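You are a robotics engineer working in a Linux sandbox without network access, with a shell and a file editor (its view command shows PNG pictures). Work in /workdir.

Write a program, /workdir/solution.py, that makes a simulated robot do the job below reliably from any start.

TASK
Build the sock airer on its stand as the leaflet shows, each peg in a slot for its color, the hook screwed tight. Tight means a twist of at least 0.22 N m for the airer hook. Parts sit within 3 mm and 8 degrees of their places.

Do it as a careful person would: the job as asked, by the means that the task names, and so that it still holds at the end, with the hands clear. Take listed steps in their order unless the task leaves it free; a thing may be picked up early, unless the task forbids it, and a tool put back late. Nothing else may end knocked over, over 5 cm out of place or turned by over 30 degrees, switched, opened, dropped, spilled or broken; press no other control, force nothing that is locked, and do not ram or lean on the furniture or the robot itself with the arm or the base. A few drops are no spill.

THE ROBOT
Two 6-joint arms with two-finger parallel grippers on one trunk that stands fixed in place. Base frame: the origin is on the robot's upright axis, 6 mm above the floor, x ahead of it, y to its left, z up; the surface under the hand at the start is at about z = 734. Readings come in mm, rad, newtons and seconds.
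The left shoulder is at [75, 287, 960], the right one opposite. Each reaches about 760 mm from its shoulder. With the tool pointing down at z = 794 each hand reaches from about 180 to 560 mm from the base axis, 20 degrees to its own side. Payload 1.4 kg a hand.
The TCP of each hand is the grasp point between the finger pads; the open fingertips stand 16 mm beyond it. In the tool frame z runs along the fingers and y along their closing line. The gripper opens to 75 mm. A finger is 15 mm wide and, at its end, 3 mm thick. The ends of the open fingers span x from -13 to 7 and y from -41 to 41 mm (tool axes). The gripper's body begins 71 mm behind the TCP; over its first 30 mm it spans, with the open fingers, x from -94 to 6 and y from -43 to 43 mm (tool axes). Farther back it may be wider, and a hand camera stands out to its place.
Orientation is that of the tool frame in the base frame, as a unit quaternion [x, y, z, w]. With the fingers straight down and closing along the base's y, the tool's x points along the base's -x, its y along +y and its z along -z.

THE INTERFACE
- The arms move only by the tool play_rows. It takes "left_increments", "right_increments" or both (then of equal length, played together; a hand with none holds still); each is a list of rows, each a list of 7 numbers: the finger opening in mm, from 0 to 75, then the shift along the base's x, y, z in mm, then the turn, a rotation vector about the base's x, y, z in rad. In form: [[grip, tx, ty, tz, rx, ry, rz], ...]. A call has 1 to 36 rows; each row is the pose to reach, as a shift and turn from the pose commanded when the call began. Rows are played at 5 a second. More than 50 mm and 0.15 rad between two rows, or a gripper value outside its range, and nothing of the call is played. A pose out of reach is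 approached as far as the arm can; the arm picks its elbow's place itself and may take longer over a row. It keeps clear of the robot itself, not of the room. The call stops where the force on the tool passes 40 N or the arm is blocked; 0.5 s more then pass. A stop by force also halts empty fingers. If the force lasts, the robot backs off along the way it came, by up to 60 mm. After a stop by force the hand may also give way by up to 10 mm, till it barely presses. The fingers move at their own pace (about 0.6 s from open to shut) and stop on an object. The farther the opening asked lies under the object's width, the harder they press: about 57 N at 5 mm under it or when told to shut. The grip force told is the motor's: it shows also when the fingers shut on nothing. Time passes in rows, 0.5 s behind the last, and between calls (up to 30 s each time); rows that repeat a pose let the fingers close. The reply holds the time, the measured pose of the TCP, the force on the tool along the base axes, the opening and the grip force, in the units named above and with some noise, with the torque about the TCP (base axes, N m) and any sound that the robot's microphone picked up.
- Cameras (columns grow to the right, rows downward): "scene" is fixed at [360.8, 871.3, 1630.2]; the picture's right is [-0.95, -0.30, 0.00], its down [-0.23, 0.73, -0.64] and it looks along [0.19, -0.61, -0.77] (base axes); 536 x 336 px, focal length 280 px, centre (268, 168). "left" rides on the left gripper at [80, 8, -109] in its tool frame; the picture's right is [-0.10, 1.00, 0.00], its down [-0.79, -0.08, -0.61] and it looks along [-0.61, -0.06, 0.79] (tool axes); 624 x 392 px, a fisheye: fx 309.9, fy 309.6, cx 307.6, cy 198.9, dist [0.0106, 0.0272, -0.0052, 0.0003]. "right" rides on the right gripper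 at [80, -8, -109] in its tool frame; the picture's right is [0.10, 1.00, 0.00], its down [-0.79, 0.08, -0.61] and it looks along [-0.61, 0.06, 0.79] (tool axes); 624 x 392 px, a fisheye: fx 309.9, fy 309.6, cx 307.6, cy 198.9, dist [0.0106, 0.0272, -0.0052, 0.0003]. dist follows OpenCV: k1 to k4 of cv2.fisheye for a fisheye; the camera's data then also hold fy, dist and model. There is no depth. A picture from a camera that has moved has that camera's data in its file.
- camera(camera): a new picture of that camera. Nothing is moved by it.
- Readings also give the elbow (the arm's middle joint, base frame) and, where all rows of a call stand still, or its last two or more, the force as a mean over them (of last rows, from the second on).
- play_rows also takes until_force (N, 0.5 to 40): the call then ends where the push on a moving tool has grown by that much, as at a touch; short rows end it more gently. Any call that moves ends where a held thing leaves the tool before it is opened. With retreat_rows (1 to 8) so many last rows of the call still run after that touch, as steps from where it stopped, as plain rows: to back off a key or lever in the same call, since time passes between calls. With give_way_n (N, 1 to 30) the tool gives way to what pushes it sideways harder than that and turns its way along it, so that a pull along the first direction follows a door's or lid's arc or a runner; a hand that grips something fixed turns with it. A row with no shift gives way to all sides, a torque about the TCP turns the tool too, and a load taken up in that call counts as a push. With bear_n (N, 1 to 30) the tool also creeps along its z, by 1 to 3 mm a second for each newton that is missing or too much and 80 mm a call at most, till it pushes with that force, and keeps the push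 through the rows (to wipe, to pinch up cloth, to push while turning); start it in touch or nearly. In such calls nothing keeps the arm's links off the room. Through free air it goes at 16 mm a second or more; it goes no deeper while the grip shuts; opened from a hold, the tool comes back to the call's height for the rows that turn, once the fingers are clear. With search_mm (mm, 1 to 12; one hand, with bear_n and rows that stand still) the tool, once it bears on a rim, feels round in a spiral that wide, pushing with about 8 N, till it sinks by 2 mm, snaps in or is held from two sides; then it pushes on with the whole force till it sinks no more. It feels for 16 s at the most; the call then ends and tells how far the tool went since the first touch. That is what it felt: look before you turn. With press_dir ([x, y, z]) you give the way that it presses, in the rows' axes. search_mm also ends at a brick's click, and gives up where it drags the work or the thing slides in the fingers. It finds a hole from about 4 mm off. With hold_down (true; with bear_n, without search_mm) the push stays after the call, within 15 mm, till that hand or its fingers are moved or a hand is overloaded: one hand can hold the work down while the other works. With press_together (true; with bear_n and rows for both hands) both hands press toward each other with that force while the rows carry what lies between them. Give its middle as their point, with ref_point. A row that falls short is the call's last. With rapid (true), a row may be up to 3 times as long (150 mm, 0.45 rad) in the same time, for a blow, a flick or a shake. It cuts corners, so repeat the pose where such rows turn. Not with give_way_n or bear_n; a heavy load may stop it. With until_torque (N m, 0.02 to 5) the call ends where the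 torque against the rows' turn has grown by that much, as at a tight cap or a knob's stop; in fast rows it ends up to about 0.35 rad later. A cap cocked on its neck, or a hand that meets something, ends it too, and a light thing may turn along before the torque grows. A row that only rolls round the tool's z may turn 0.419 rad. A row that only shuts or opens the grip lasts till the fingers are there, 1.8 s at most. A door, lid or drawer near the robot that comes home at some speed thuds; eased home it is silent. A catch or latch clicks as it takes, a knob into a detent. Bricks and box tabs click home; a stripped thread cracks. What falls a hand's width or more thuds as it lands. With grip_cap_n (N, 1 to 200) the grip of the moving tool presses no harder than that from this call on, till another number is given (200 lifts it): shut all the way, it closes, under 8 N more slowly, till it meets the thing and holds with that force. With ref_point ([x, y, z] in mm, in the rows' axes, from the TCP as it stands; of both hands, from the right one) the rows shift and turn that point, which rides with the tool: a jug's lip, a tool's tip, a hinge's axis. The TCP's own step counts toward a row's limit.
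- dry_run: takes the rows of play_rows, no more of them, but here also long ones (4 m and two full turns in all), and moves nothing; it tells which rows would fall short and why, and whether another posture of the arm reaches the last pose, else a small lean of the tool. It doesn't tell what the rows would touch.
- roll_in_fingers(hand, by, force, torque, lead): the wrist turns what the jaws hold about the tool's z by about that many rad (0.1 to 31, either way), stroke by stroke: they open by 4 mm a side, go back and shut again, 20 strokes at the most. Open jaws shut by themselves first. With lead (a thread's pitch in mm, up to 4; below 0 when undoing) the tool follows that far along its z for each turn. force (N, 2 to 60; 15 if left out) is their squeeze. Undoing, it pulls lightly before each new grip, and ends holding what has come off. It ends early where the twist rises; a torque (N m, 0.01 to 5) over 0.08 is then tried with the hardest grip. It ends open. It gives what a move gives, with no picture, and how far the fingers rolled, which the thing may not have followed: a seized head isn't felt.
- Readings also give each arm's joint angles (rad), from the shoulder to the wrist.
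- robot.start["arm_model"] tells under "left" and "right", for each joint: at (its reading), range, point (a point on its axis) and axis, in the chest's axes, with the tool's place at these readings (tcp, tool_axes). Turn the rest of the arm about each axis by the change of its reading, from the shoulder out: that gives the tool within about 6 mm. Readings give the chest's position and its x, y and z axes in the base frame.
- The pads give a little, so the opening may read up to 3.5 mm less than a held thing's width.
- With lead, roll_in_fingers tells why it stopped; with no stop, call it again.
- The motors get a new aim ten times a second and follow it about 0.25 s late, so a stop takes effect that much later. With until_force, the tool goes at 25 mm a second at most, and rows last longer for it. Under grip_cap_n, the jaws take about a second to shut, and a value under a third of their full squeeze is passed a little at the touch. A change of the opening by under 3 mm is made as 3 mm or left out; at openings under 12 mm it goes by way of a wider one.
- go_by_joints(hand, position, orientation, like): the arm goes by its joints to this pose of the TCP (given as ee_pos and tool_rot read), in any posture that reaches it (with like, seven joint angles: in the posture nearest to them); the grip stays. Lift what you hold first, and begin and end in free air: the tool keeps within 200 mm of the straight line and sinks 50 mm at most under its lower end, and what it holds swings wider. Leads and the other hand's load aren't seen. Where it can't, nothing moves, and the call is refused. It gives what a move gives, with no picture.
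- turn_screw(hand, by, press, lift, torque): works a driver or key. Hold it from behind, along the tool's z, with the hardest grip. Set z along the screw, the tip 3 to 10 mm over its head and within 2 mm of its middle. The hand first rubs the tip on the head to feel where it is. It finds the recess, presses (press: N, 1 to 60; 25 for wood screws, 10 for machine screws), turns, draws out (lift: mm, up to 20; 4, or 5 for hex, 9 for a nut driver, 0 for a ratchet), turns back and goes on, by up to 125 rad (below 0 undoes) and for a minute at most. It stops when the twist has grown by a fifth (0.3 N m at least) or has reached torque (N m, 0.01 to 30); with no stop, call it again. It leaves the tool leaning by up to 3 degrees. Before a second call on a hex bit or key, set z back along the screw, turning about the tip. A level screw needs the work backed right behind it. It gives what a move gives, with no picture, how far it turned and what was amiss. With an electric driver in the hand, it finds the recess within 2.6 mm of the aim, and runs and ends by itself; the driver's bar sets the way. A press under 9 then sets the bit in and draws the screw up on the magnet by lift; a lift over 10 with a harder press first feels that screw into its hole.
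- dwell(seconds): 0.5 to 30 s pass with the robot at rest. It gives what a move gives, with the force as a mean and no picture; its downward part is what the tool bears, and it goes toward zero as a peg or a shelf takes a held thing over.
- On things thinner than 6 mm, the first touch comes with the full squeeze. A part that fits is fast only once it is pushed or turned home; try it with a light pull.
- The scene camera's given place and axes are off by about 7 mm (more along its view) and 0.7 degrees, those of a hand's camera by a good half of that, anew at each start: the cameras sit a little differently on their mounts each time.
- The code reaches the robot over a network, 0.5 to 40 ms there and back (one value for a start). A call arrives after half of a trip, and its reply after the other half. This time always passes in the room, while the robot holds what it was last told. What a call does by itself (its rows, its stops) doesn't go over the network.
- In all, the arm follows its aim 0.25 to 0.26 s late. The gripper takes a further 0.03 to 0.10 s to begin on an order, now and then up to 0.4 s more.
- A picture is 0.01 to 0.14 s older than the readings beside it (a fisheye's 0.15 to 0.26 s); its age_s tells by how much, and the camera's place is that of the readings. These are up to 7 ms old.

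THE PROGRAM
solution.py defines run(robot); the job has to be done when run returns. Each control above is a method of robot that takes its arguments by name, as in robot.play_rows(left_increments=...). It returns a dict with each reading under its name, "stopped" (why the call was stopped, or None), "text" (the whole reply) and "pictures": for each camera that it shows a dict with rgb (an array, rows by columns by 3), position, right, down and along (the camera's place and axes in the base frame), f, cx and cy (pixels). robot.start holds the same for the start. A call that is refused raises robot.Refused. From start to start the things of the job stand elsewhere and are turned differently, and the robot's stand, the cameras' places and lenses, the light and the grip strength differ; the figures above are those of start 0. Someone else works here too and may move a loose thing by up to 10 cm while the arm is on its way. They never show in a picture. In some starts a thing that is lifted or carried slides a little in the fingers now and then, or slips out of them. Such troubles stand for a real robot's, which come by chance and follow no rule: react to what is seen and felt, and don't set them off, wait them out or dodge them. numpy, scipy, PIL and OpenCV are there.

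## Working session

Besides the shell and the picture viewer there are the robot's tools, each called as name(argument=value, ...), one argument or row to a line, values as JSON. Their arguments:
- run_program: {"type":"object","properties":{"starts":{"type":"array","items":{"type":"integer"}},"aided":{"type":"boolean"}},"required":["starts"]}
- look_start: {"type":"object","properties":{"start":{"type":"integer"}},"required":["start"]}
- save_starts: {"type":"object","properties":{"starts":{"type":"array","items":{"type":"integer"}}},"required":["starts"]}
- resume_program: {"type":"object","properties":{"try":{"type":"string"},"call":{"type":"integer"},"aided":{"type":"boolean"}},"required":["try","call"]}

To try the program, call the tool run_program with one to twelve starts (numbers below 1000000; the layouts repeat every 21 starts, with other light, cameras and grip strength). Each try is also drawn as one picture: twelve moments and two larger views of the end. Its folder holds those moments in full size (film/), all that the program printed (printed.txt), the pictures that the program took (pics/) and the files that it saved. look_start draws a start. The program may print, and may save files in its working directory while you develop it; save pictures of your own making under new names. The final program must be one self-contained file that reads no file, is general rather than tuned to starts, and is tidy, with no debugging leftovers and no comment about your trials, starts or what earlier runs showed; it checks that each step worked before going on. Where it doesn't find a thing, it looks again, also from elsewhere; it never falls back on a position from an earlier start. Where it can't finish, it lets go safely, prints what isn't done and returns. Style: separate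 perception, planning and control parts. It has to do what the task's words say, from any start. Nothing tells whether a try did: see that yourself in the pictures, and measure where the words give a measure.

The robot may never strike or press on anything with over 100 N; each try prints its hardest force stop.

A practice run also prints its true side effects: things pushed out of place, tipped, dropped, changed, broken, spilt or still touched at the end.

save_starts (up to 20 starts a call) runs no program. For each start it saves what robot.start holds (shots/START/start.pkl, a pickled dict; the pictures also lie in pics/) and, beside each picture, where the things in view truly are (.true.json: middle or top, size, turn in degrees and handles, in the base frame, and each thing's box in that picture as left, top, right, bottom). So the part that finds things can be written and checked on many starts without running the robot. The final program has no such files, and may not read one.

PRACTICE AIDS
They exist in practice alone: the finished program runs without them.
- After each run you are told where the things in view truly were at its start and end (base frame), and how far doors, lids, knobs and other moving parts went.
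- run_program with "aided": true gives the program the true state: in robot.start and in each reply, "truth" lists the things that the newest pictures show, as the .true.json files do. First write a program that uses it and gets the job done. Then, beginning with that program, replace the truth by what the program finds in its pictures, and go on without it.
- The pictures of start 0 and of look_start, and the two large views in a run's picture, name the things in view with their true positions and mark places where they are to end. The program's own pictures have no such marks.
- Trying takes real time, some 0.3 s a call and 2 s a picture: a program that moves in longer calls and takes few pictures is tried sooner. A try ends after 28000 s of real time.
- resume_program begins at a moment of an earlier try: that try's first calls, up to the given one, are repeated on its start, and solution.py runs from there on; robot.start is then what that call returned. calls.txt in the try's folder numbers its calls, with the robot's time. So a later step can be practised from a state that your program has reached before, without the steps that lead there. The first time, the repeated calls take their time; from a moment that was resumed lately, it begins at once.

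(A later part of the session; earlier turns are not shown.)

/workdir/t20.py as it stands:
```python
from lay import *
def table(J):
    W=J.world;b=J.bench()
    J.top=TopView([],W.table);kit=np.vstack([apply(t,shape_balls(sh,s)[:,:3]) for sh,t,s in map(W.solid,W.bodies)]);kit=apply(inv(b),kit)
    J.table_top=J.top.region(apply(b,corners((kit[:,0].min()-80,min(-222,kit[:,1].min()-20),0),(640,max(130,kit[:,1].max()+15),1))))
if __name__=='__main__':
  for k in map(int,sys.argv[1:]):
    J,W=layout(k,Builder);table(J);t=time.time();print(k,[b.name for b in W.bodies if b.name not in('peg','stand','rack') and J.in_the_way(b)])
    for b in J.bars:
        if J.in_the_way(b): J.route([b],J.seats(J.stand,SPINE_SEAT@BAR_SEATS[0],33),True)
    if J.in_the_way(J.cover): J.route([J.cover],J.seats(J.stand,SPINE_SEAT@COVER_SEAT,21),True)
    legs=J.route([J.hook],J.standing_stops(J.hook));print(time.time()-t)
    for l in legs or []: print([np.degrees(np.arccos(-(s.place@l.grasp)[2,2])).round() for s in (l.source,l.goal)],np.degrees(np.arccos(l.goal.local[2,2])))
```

```bash
cd /workdir && cat src/f_detect.py; cat solution.py exp.py harness.py dbg.py lg.sh ed.py dev.py; ls
```

```text
# =============================================================================
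# Perception 3: finding things of which nothing is known yet.
# =============================================================================

def colour_masks(picture):
    _, yellowness, redness = np.moveaxis(picture.features, -1, 0)
    bright = picture.rgb.max(2) > 0.25
    masks = {YELLOW: (yellowness > 0.3) & (redness < 0.25) & (redness > -0.08),
             BLUE: (yellowness < -0.27) & (redness < -0.12),
             RED: redness > 0.42,
             GREEN: (redness < -0.25) & (yellowness > -0.15)}
    return {colour: mask & picture.free & (bright | (colour == GREEN)) for colour, mask in masks.items()}


def blobs(picture, camera, height, colours, sizes, usable=True):
    """Patches of a colour whose size, at this height, is within the given range: colour, pixel, place."""
    found, masks = [], colour_masks(picture)
    for colour in colours:
        mask = cv2.morphologyEx((masks[colour] & usable).astype(np.uint8), cv2.MORPH_OPEN, np.ones((3, 3), np.uint8))
        _, _, stats, centres = cv2.connectedComponentsWithStats(mask)
        for area, pixel in zip(stats[1:, 4], centres[1:]):
            ray = camera[:3, :3] @ picture.lens.rays(pixel)
            distance = (height - camera[2, 3]) / min(ray[2], -1e-3)
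            if area >= 15 and sizes[0] < math.sqrt(area) * distance / picture.lens.f[0] < sizes[1]:
                found.append((colour, pixel, camera[:3, 3] + distance * ray))
    return found


def find_rack(picture, camera, table):
    """Matches the pattern of peg caps. Returns the rack's pose on the table, cap centres in its frame, and their pixels."""
    caps = np.array([slot + Z * CAP[2] / 2 for slot, _ in RACK_SLOTS])
    found = blobs(picture, camera, table + caps[0, 2], PEGS, (12, 32))
    if len(found) < 7:
        return None
    model, seen = caps[:, 0] + 1j * caps[:, 1], np.array([complex(*place[:2]) for _, _, place in found])
    alike = np.array([colour for _, colour in RACK_SLOTS])[:, None] == [colour for colour, _, _ in found]
    best = (6, None)
    for (a, i), (b, j) in itertools.combinations(np.argwhere(alike), 2):
        if not 0 < abs(model[a] - model[b]) < 120:
            continue
        turn = (seen[i] - seen[j]) / (model[a] - model[b])
        if 0.75 < abs(turn) < 1.35:
            origin = seen[i] - turn * model[a]
            distance = np.where(alike, np.abs((origin + turn * model)[:, None] - seen), np.inf)
            score = np.maximum(0, 1 - (distance.min(1) / 22) ** 2).sum()
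            if score > best[0]:
                best = score, (origin, turn, distance)
    if best[1] is None:
        return None
    origin, turn, distance = best[1]
    matched = distance.min(1) < 18
    pixels = np.array([pixel for _, pixel, _ in found])[distance.argmin(1)]
    return flat_pose((origin.real, origin.imag, 0), np.angle(turn)), caps[matched], pixels[matched]


def material_odds(picture):
    """For each pixel, how much it looks like table, wood, the brown strip, the dark stand or the green knob."""
    lightness, yellowness, redness = np.moveaxis(picture.features, -1, 0)

    def within(value, low, high, soft):
        return np.clip(np.minimum(value - low, high - value) / soft + 0.5, 0, 1)

    return {TABLE: within(lightness, -0.2, 1, 0.1) * within(yellowness, -0.13, 0.13, 0.08) * within(redness, -0.07, 0.07, 0.04),
            WOOD: within(lightness, -0.42, 1, 0.1) * within(yellowness, 0.2, 1.2, 0.1) * within(redness, 0.03, 0.27, 0.05),
            BROWN: within(lightness, -0.9, -0.2, 0.1) * within(yellowness, 0.15, 1.2, 0.1) * within(redness, 0.2, 0.7, 0.08),
            DARK: within(lightness, -2, -0.3, 0.1) * within(yellowness, -0.3, 0.12, 0.08) * within(redness, -0.14, 0.1, 0.05),
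            GREEN: within(yellowness, -0.15, 0.8, 0.1) * within(redness, -1.2, -0.22, 0.1)}


def silhouette(picture, camera, solids, skip=None):
    covered = np.zeros(picture.free.shape, np.uint8)
    for shape, t, scale in solids:
        for piece, material in zip(shape.pieces, shape.material):
            if material == skip:
                continue
            points = apply(inv(camera) @ t, scale * (piece if len(piece) > 8 else (piece[:, None] + piece).reshape(-1, 3) / 2))
            if points[:, 2].min() > 0:
                cv2.fillConvexPoly(covered, cv2.convexHull((8 * picture.lens.project(points)).round().astype(np.int32)), 1, shift=3)
    return covered


@dataclass
class Sight:
    """A picture, where it was taken from, and its pixels that no known thing covers."""
    picture: Picture
    camera: np.ndarray
    usable: np.ndarray

    @staticmethod
    def of(world, view, without=()):
        camera = world.camera(view)
        covered = silhouette(view.picture, camera, [world.solid(body) for body in world.bodies if body not in without])
        return Sight(view.picture, camera, view.picture.free & (cv2.dilate(covered, np.ones((3, 3), np.uint8)) == 0))

    def pixels(self, points):
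        return self.picture.lens.project(apply(inv(self.camera), points))

    def shows(self, points):
        uv = self.pixels(points)
        free = self.picture.is_free(uv)
        u, v = np.moveaxis(np.where(free[..., None], uv, 0).round().astype(int), -1, 0)
        return free & self.usable[v, u]

    def likeness(self, solids, colour):
        """For each solid, how well its outline agrees with the patch of this colour that it lies on."""
        masks = [silhouette(self.picture, self.camera, [solid], STEEL) for solid in solids]
        x, y, w, h = cv2.boundingRect(np.bitwise_or.reduce(masks))
        window = np.s_[y:y + h, x:x + w]
        usable = self.usable[window]
        patch = colour_masks(self.picture)[colour][window] & usable
        masks = np.array([mask[window] > 0 for mask in masks]) & usable
        return ((masks & patch).sum((1, 2)) + 1) / ((masks | patch).sum((1, 2)) + 10)

    def wire_contrast(self, places, scale):
        """For each pose of the hook, how much a thin line stands out where its wire would be."""
        wire = scale * np.concatenate([np.linspace(a, b, 3, endpoint=False) for a, b in zip(WIRE[:-1], WIRE[1:])])
        points = np.array([apply(t, wire) for t in places])
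        across = unit(np.cross(np.gradient(points, axis=1), points - self.camera[:3, 3]))
        left, a, b, c, right = (self.picture.sample(self.picture.features, self.pixels(points + d * across))
                                for d in (-4.5, -1.1, 0, 1.1, 4.5))
        contrast = np.mean([np.minimum(*(np.linalg.norm(v - side, axis=-1) for side in (left, right))) for v in (a, b, c)], 0)
        contrast = np.clip(contrast - 0.7 * np.linalg.norm(left - right, axis=-1), 0, 0.1)
        return (np.sqrt(contrast) * self.shows(points)).mean(1)

    def hole_contrast(self, places, scale):
        """For each pose of the hook, whether the knob's hole shows dark where it should."""
        points = np.array([apply(t, scale * np.r_[ring(2, 0, 6), ring(9, 0, 6)]) for t in places])
        lightness = self.picture.sample(self.picture.features, self.pixels(points))[..., 0]
        facing = np.array([t[:3, 2] @ unit(t[:3, 3] - self.camera[:3, 3]) for t in places])
        darkness = np.median(lightness[:, 6:], axis=1) - lightness[:, :6].min(1)
        return np.clip(darkness - 0.12, -0.12, 0.12) * np.clip(3 * facing - 0.6, 0, 1)


def resting(shape, scale, r, xy):
    """The pose on the table with this attitude and with the first piece's middle over xy."""
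    points = scale * np.vstack(shape.pieces) @ r.T
    return pose(np.r_[xy - (scale * r @ shape.pieces[0].mean(0))[:2], -points[:, 2].min()], r)


def lying(shape, roll):
    """The attitude in which a thing that is rolled so lies on its first piece and on its far end, which points along x."""
    way = np.sign(shape.pieces[-1][:, 2].mean() - shape.pieces[0][:, 2].mean())
    r = turns(1, way * (90 + np.arange(20)) * DEG) @ rot(Z * roll)
    head, tail = ((np.vstack(pieces) @ r[:, 2].T).min(0) for pieces in (shape.pieces[:1], shape.pieces[1:]))
    return r[np.abs(head - tail).argmin()]


def settled(shape, scale, local):
    """The pose on the table that a thing falls into from one that is near it."""
    r = local[:3, :3]
    if shape.material[0] in (WOOD, BROWN) or r[2, 2] > UPRIGHT:
        axis = r[:, np.abs(r[2]).argmax()]
        r = rot(unit(np.cross(axis, Z * np.sign(axis[2]))) * math.acos(min(1, abs(axis[2])))) @ r
    return resting(shape, scale, r, apply(local, scale * shape.pieces[0].mean(0))[:2])


def spots_of(sights, height, colour, sizes):
    """Places where the pictures agree on a patch of a colour, the best attested first; with each, the sights that show it best."""
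    found = [(sight, place) for sight in sights for _, _, place in blobs(sight.picture, sight.camera, height, [colour], sizes, sight.usable)]

    def worth(entry):
        sight, place = entry
        away = sight.camera[:3, 3] - place
        return sight.shows(place + np.r_[ring(22, 0), ring(50, -8)]).mean() ** 2 * away[2] / norm(away) ** 2

    while found:
        places = np.array([place for _, place in found])
        near = np.linalg.norm(places[:, None] - places, axis=2) < 14
        best = near[near.sum(1).argmax()]
        yield np.median(places[best], axis=0), sorted(itertools.compress(found, best), key=worth)[::-1][:4]
        found = list(itertools.compress(found, ~best))


def hook_poses(spot, witnesses, table, scale, most=4):
    """The likeliest poses on the table, with their scores, for a hook whose knob is at this spot."""
    attitudes = [np.eye(3)] + [lying(HOOK, roll * DEG) for roll in (-110, -70, 70, 110)]
    places = [resting(HOOK, scale, rot(Z * yaw * DEG) @ r, spot[:2]) for r in attitudes for yaw in range(0, 360, 6)]
    scores = 0
    for sight, place in witnesses:
        raised = [shifted(t, np.r_[(place - spot)[:2], table]) for t in places]
        scores += (sight.likeness([(HOOK, t, scale) for t in raised], GREEN) + 2 * sight.wire_contrast(raised, scale)
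                   + sight.hole_contrast(raised, scale))
    axes = np.array(places)[:, :3, 2]
    for _ in range(most):
        k = scores.argmax()
        yield scores[k] / len(witnesses), places[k]
        scores[axes @ axes[k] > 0.85] = -np.inf


class TopView:
    """What the pictures show on a level plane, as maps of each material."""

    CELL = 2.5

    def __init__(self, sights, height, low=(-350, -750), high=(1000, 1200)):
        self.corner = np.array(low, float)
        self.size = np.ceil((high - self.corner) / self.CELL).astype(int)
        self.xy = self.corner + self.CELL * np.dstack(np.indices(self.size))
        points = np.dstack([self.xy, np.full(self.size, height)]).astype(np.float32)
        self.weight = np.zeros(self.size, np.float32)
        totals = dict.fromkeys((TABLE, WOOD, BROWN, DARK, GREEN), 0)
        for sight in sights:
            picture, camera, usable = sight.picture, sight.camera, sight.usable
            seen = apply(inv(camera), points).astype(np.float32)
            uv = picture.lens.project(seen).astype(np.float32)
            distance = np.linalg.norm(seen, axis=-1)
            steepness = (camera[2, 3] - height) / distance
            weight = cv2.remap(usable.astype(np.float32), uv, None, cv2.INTER_NEAREST) * (steepness > 0.35)
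            weight *= steepness ** 4 * (400 / np.maximum(distance, 200)) ** 2
            self.weight += weight
            for material, odds in material_odds(picture).items():
                totals[material] = totals[material] + weight * cv2.remap(odds, uv, None, cv2.INTER_LINEAR)
        self.maps = {material: total / (self.weight + 1e-6) for material, total in totals.items()}
        self.maps[None] = np.maximum(self.maps[TABLE], 0.6 * (self.weight == 0))

    def cells(self, places):
        """Places are complex numbers: x + 1j * y."""
        return tuple(np.clip(((v - c) / self.CELL).round().astype(int), 0, n - 1)
                     for v, c, n in zip((places.real, places.imag), self.corner, self.size))

    def region(self, points):
        """The cells within the hull of these points."""
        outline = cv2.convexHull(np.stack(self.cells(points[:, :2] @ (1, 1j))[::-1], 1).astype(np.int32))
        return cv2.fillConvexPoly(np.zeros(self.size, np.uint8), outline, 1) > 0

    def footprint(self, shape, t, scale, margin=0.0):
        return self.region(apply(t, scale * (np.vstack(shape.pieces)[:, None] + ring(margin, 0, 6)).reshape(-1, 3)))

    def matches(self, material, length, width, most=4):
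        """Poses on the table for a rectangle of this material with bare table around it, the likeliest first."""
        along, ends, sides = np.linspace(-1, 1, 14)[:, None] * (length / 2 - 5), np.array([[-1], [1]]), np.array([-1j, 1j])
        across = np.array([-1j, 0, 1j]) * (width / 2 - 5)
        inside, beside = (along + sides * (width / 2 - 4)).ravel(), (along + sides * (width / 2 + 8)).ravel()
        tips, beyond = (ends * (length / 2 + d) + across for d in (-5, 6))

        def scores(centres, yaws):
            def mean(kind, points):
                return self.maps[kind][self.cells(centres[:, None] + np.exp(1j * yaws)[:, None] * points)].mean(1)

            return (mean(material, inside) ** 2 * mean(None, beside) * (0.5 + 0.5 * mean(None, beyond.ravel()))
                    * (0.3 + 0.7 * mean(material, tips[0]) * mean(material, tips[1])))

        window = int(2 * width / self.CELL)
        likely = (cv2.blur(self.maps[material], (5, 5)) > 0.45) & (cv2.blur(self.maps[None], (window, window)) > 0.2)
        centres = self.xy[::2, ::2][likely[::2, ::2]] @ (1, 1j)
        yaws = np.arange(0, 180, 2.5) * DEG
        table = np.array([scores(centres, np.full(len(centres), yaw)) for yaw in yaws])
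        for _ in range(most):
            if table.max(initial=0) < 0.1:
                return
            k, i = np.unravel_index(table.argmax(), table.shape)
            table[np.outer(np.abs(wrap(yaws - yaws[k], math.pi)) < 0.3, np.abs(centres - centres[i]) < 0.8 * STRIP_WIDTH)] = 0
            dx, dy, turn = grid(np.arange(-8, 9), np.arange(-8, 9), np.arange(-8, 9) * 0.4 * DEG)
            values = scores(centres[i] + dx + 1j * dy, yaws[k] + turn)
            dx, dy, turn = (np.average(v, weights=(values / values.max()) ** 30) for v in (dx, dy, turn))
            yield flat_pose((centres[i].real + dx, centres[i].imag + dy, 0), yaws[k] + turn)

    def cover_up(self, shape, t, scale):
        """Takes a thing that has been found off the maps."""
        covered = self.footprint(shape, t, scale, 7)
        for material, values in self.maps.items():
            values[covered] = 0.6 if material is None else 0
import sys
sys.path.insert(0,'/workdir')
from exp import *
import traceback
def run(robot):
    J,rob=begin(robot,Builder);verbose(rob);A.print=lambda *a:(log('PRINT',rob.calls,*a),print(rob.calls,*a))
    B=A.Builder;A.Builder=lambda r:(setattr(A,"Builder",B),J)[1]
    try: A.run(rob)
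    except Exception: log(traceback.format_exc());raise
    finally: checkpoint(J,rob,'end')
import sys
sys.path.insert(0,'/workdir')
from harness import *
globals().update({k:v for k,v in A.__dict__.items() if not k.startswith('_') and k!='run'})
U=np.r_[1,1,1,DEG,DEG,DEG]
def verbose(rob):
    play=Hand.play
    def play2(h,aims,**k):
        t=h.reply['time_s'];r=play(h,aims,**k);log('   play',rob.calls,len(aims),'%.1fs'%(h.reply['time_s']-t),'tool',h.tool[:3,3],'f',h.exerted([0,1,2]),'tw %.2f/%.2f'%(h.twist,-h.reply[h.side+'_ft_torque'][2]),'F',np.array(h.reply[h.side+'_ft_force']),'gap',h.gap,k or '',r or '');return r
    Hand.play=play2
"""development only"""
import sys,os,time,pickle,io,types,glob
os.environ['OMP_NUM_THREADS']='1';os.environ['OPENBLAS_NUM_THREADS']='1'
import numpy as np,cv2
np.set_printoptions(precision=1,suppress=True,linewidth=200)
A=types.ModuleType('airer');sys.modules['airer']=A
for f in sorted(glob.glob('/workdir/src/*.py')): exec(compile(open(f).read(),f,'exec'),A.__dict__)
SH={'BAR':A.BAR,'SPINE':A.SPINE,'COVER':A.COVER,'STAND':A.STAND,'RACK':A.RACK,'HOOK':A.HOOK,**{'P%d'%k:v for k,v in A.PEGS.items()}}
class Rob:
    def __init__(s,robot,calls=0): s.truth=None;s.r=robot;s.start=robot.start;s.Refused=robot.Refused;s.calls=calls;s.last=robot.start
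    def __getattr__(s,n):
        def f(**k):
            s.calls+=1;r=getattr(s.r,n)(**k)
            if n!='camera': s.last=r
            if n=='camera': s.pic=r['pictures'][k['camera']];s.truth=r.get('truth')
            extra=[l for l in r['text'].split('\n') if not l.startswith(('time_s','left_','right_','chest')) and l.strip() and 'joints allow' not in l and not l.startswith('stops so far')]
            if n!='camera' and (r.get('stopped') or extra): log('  call',s.calls,n,r.get('stopped'),' | '.join(extra)[:300])
            return r
        return f
LOG=open('log.txt','a') if os.getcwd()!='/workdir' else sys.stdout
def log(*a): print(*a,file=LOG,flush=True)
def dump(obj,path,light=False):
    class P(pickle.Pickler):
        def persistent_id(s,o):
            if isinstance(o,A.Shape): return [k for k,v in SH.items() if v is o][0]
            if isinstance(o,Rob): return 'robot'
            if light and isinstance(o,A.TopView): return 'none'
    P(open(path,'wb')).dump(obj)
def load(path,robot=None):
    class U(pickle.Unpickler):
        def persistent_load(s,k): return robot if k=='robot' else SH.get(k)
    return U(open(path,'rb')).load()
def overlay(W,view,rgb,zoom=2):
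    im=cv2.resize(rgb[...,::-1],None,fx=zoom,fy=zoom,interpolation=cv2.INTER_CUBIC);c=W.camera(view);sol={b:W.solid(b) for b in W.bodies}
    for b in W.bodies:
        e=view.picture.predict_edges(c,sol[b],sol.values());s=view.support.get(b)
        col=(0,0,255) if s is None or not s.good else (255,0,255) if isinstance(b.parent,A.Arm) else (0,160,0)
        for p in e.pixel: cv2.circle(im,tuple((((p+0.5)*zoom-0.5)*8).astype(int)),9,col,-1,cv2.LINE_AA,3)
    return im
NAMES={'spine':'airer spine','cross bar':'cross bar','cover strip':'cover strip','peg':'peg','hook':'hook','stand':'stand'}
def versus(W,truth):
    if isinstance(truth,dict): truth=truth.get('things',[])
    out=[];pegs=[]
    for b in W.bodies:
        c=A.apply(W.pose_of(b),W.scale*(b.shape.low+b.shape.high)/2)
        T=[t for t in truth if NAMES.get(b.name,'?') in t['name'] and 'centre' in t]
        if not T: continue
        t=min(T,key=lambda t:A.norm(c-t['centre']));d=c-t['centre']
        if A.norm(d)>25: continue
        if b.name=='peg' and b.parent is not None and getattr(b.parent,'name','')=='rack': pegs.append(d);continue
        out.append('%s%s%s'%(b.name[:5],'*' if isinstance(b.parent,A.Arm) else '',d))
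    return ' '.join(out)+(' rackpegs%s'%np.mean(pegs,0) if pegs else '')
def install(job,rob):
    os.makedirs('dbg',exist_ok=True);look=A.Scout.look;observe=A.Scout.observe;state={}
    def look2(J,h):
        v=look(J,h);W=J.world
        if J.top is not None: dump((W,v.arm,v.posture,rob.pic),'dbg/%04d.pkl'%rob.calls);state['before']={b:A.inv(W.camera(v))@W.pose_of(b) for b in W.bodies}
        return v
    def observe2(J,h,*bodies,**k):
        r=observe(J,h,*bodies,**k);W=J.world;v=h.view;before=state['before']
        cv2.imwrite('dbg/%04d.jpg'%rob.calls,overlay(W,v,rob.pic['rgb']),[1,88])
        log('  look',rob.calls,v.arm.side[0],'' if r else 'BAD','%.2f'%A.Support.pooled(v.support.values()).share,' '.join('%s%s:%d/%.2f/%d/%.2f d%.1f'%(b.name[:5],'*' if isinstance(b.parent,A.Arm) else '',s.count,s.share,s.cross_count,s.cross_share,A.norm(A.difference(A.inv(W.camera(v))@W.pose_of(b),before[b])[:3])) for b,s in v.support.items() if b in W.bodies and (b in bodies or isinstance(b.parent,A.Arm) or (not s.good and s.count>25 and b.name!='peg'))))
        if rob.truth: log('    truth',versus(W,rob.truth))
        return r
    A.Scout.look=look2;A.Scout.observe=observe2
A.note=log
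def checkpoint(job,rob,name):
    dump((job,rob.calls),'ck_%s.pkl'%name);log('checkpoint',name,'call',rob.calls,'cpu %.0f'%time.process_time())
def begin(robot,cls,ck=None):
    rob=Rob(robot)
    if ck: job,rob.calls=load(ck,rob)
    else: job=cls(rob)
    install(job,rob);return job,rob
from harness import *
globals().update({k:v for k,v in A.__dict__.items() if not k.startswith('_') and k!='run'})
from mont import mont
U=np.r_[1,1,1,DEG,DEG,DEG]
def snap(run,n):
    W,arm,post,pic=load(glob.glob(f'/workdir/runs/{run}*/dbg/{n:04d}.pkl')[0])
    return W,View(arm,post,Picture(pic,arm.mount(),post.gap)),pic['rgb']
def resid(W,v,rgb,box,zoom=4,gain=6):
    im=cv2.resize(rgb[...,::-1],None,fx=zoom,fy=zoom,interpolation=cv2.INTER_CUBIC);c=W.camera(v);sol={b:W.solid(b) for b in W.bodies}
    for b in W.bodies:
        e=v.picture.find_edges(v.picture.predict_edges(c,sol[b],sol.values()),2.5)
        if not len(e.point): continue
        m=W.residuals(v,b,e)[0];p0=e.pixel-m[:,None]*e.normal
        for p,n,r in zip(p0,e.normal,m):
            P=lambda x:tuple((((x+0.5)*zoom-0.5)*8).astype(int))
            cv2.line(im,P(p),P(p+n*r*gain),(0,0,255),1,cv2.LINE_AA,3);cv2.circle(im,P(p),10,(255,0,0),-1,cv2.LINE_AA,3)
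    return im[box[1]*zoom:box[3]*zoom,box[0]*zoom:box[2]*zoom]
#!/bin/bash
# lg.sh run from to
f=$(ls -d /workdir/runs/$1*|head -1)/log.txt
awk -v a=${2:-0} -v b=${3:-99999} '{ if ($1=="play"||$1=="look"||$1=="call") n=$2; if (n>=a && n<=b) print }' $f | sed 's/  */ /g; s/\[ /[/g; s/array//g; s/ \]/]/g' | cut -c1-${4:-190}
def sub(f,a,b):
    f='/workdir/src/'+[n for n in __import__('os').listdir('/workdir/src') if n.startswith(f+'_')][0] if len(f)==1 else f
    s=open(f).read();assert s.count(a)==1,(f,a,s.count(a));open(f,'w').write(s.replace(a,b))
import glob,pickle,time,sys
def build(parts='abcdefghijklm'):
    return '\n\n'.join(open(f).read().rstrip()+'\n' for f in sorted(glob.glob('/workdir/src/*.py')) if f.split('/')[-1][0] in parts)
__pycache__
ba.pkl
ba.py
dbg.py
dev.py
dry.sh
e.py
ed.py
exp.py
geo.py
harness.py
kinfit.py
kinfit2.py
kinfit3.py
lay.py
lg.sh
lib0.py
meas.py
mont.py
ns.py
off.py
pics
runs
sfm.py
shots
sol_dev1.py
sol_full.py
solution.py
src
src_034
src_v1
start0
t1.py
t10.py
t11.py
t12.py
t13.py
t14.py
t15.py
t16.py
t17.py
t18.py
t19.py
t2.py
t20.py
t21.py
t22.py
t23.py
t24.py
t25.py
t26.py
t27.py
t28.py
t29.py
t3.out
t3.py
t30.py
t31.py
t32.py
t33.py
t4.py
t40.py
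t41.py
t42.py
t43.py
t44.py
t45.py
t46.py
t47.py
t5.py
t6.py
t7.py
t8.py
t9.py
v
w0.pkl
```

View /workdir/start0/pics/000_scene.png

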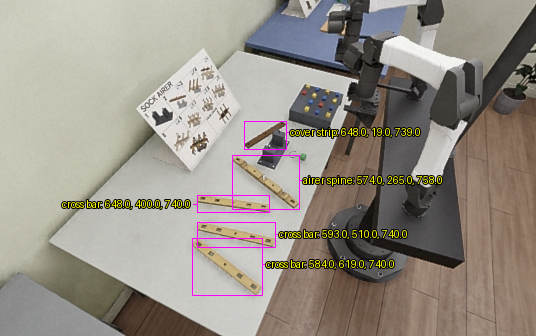

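```bash
cd /workdir && cat t46.py dry.sh lay.py t47.py; python3 lay.py 2>/dev/null | head -30
```

```text
"""offline dry run of the plans, with teleporting hands"""
from t20 import *
import sys,traceback
class Dry(Builder):
    def take(s,h,leg):
        b=leg.source.body;s.world.postures[h.arm]=Posture(h.arm.readings_for(shifted(leg.source.place,Z*leg.source.lift)@leg.grasp),np.zeros(6),leg.width)
        s.world.attach(b,h.arm,inv(leg.grasp),np.zeros(6));h.held,h.held_width=b,leg.width;h.grip=leg.width
        s.out.append(h.side[0]+b.name[:2]+'%d'%(np.degrees(np.arccos(-(leg.source.place@leg.grasp)[2,2]))+.5)+('x' if b in s.pegs and leg.width>19*s.world.scale else ''))
    def put(s,h,g):
        if not find_way(h.arm,h.q,h.arm.readings_for(shifted(g.place,Z*g.lift)@inv(h.held.local)),s.space(),s.balls(h)): s.out[-1]+='NOWAY'
    def let_go(s,h,g):
        b,h.held=h.held,None
        s.out[-1]+='_' if g.parent is None else 'R' if g.parent is s.rack else 'T%d'%(g.turn/DEG) if g.turn else '^%.1f'%g.cost if g.cost else ''
        s.world.attach(b,g.parent,settled(b.shape,s.world.scale,g.local) if g.parent is None else g.local if g.turn else g.rest,SEATED)
    def drag(s,b,way):
        p=plan_touch(list(s.hands),s.space(),top_points(*s.world.solid(b)),way);s.out.append('DRAG%s(%d,%d)%s'%(b.name[:2],*way[:2],p[0].side[0] if p else 'NO'))
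        if p: b.local=shifted(b.local,way)
        return bool(p)
    def stroke(s,h,g,w,lo,hi):
        s.out.append('screw %s%d/%d'%(h.side[0],np.degrees(np.arccos(-g[2,2])),(hi-lo)/DEG));s.hook.local=HOOK_SEAT@flat_pose((0,0,0),s.yaw);h.rise=lambda *a:None;return True
    def confirm(s,*a): pass
if __name__=='__main__':
  if len(sys.argv)!=2: A.note=lambda *a:None
  for k in map(int,sys.argv[1:] or range(21)):
    J,W=layout(k,Dry);table(J);J.out=[];J.yaw=k;t=time.time()
    for name,step in J.steps()[1:]:
        try: step();J.out.append('|')
        except Stuck as e: J.out.append('STUCK %s'%e)
    print(k,'%.0fs'%(time.time()-t),*J.out,flush=True)
#!/bin/bash
(timeout 550 python3 t46.py 0 1 2 3 4 5 6 7 8 9 10 > v/a.txt 2>&1 & timeout 550 python3 t46.py 11 12 13 14 15 16 17 18 19 20 > v/b.txt 2>&1; wait); cat v/a.txt v/b.txt | sed 's/pe\([0-9]\)/\1/g' | cut -c1-${1:-330}
from dbg import *
def survey_dir(k): return sorted(glob.glob(f'/workdir/runs/00[89]_start{k}')+glob.glob(f'/workdir/runs/010_start{k}'))[-1]
def layout(k,cls=None):
    f=f'/workdir/v/start{k}.pkl'
    if not os.path.exists(f): pickle.dump(pickle.load(open(survey_dir(k)+'/log.pkl','rb'))[0],open(f,'wb'))
    class R: start=pickle.load(open(f,'rb'));Refused=ZeroDivisionError
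    J=(cls or Scout)(R);W=J.world;x,cov,bs=pickle.load(open(f'/workdir/v/w{k}.pkl','rb'))
    if k in(9,17):
        bs=list(bs);i=[n for n,_ in bs].index('spine');a,b=bs[i][1],bs[i+3][1];bs[i]=('spine',b);bs[i+3]=('bar',shifted(a,a[:3,0]*np.sign(a[0,0])*30))
    X0=W.x.copy();X0[W.SCALE],X0[W.HEIGHT]=x[84:86];W.set_state(X0);pegs=iter(J.pegs);bars=iter(J.bars)
    for name,local in bs:
        b=next(pegs) if name=='peg' else next(bars) if name=='bar' else getattr(J,name)
        W.attach(b,J.rack if name=='peg' else None,local,ON_TABLE)
    h=pickle.load(open(f'/workdir/v/hook{k}.pkl','rb'));c=apply(h,Z*8)
    yaw={8:-83*DEG,16:165*DEG}.get(k,math.atan2(h[1,2],h[0,2]))
    W.attach(J.hook,None,resting(HOOK,W.scale,rot(Z*yaw)@lying(HOOK,70*DEG),c[:2]),ROLLED_ABOUT)
    return J,W
def draw(J,extra=(),k=0.3):
    W=J.world;im=np.full((int(1000*k),int(1600*k),3),255,np.uint8)
    P=lambda p:np.c_[(950-p[:,1])*k,(950-p[:,0])*k]
    for a in W.arms.values():
        for r in (500,600,690): cv2.circle(im,tuple(P(a.foot[None])[0].astype(int)),int(r*k),(225,225,225),1)
    for sh,t,s in [W.solid(b) for b in W.bodies]:
        for piece,m in zip(sh.pieces,sh.material): cv2.fillConvexPoly(im,cv2.convexHull((8*P(apply(t,piece*s))).astype(np.int32)),tuple((COLOURS[m][::-1]*230).tolist()),cv2.LINE_AA,3)
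    for sh,t,s in extra:
        cv2.polylines(im,[cv2.convexHull((8*P(apply(t,np.vstack(sh.pieces)*s))).astype(np.int32))],True,(200,0,200),1,cv2.LINE_AA,3)
    return im
def ghosts(J):
    W=J.world;sp=W.placed(J.stand,pose((0,0,75)))
    return [(SPINE,sp,W.scale)]+[(BAR,sp@W.sized(flat_pose((x,0,14),math.pi/2)),W.scale) for x in(-100,0,100)]+[(COVER,sp@W.sized(pose((0,0,26))),W.scale)]
if __name__=='__main__':
    ims=[]
    for k in range(21):
        J,W=layout(k);im=draw(J,ghosts(J),0.25);cv2.putText(im,'%d s%.2f'%(k,W.scale),(3,14),0,0.5,(0,0,0),1);ims.append(im[20:230])
    mont(ims,'v/m.png',4)
from dbg import *
import sys
run=sys.argv[1];d=glob.glob(f'runs/{run}*')[0]
mont([f'{d}/dbg/%04d.jpg'%int(n) for n in sys.argv[2:]],'v/m.png',2 if len(sys.argv)<7 else 3,0.6 if len(sys.argv)<7 else 0.42)
for n in sys.argv[2:]:
    W,v,rgb=snap(run,int(n));print(n,np.degrees(v.posture.q),v.arm.chain(v.posture.q)[1:].round().tolist(),W.camera(v)[:3,3])
```

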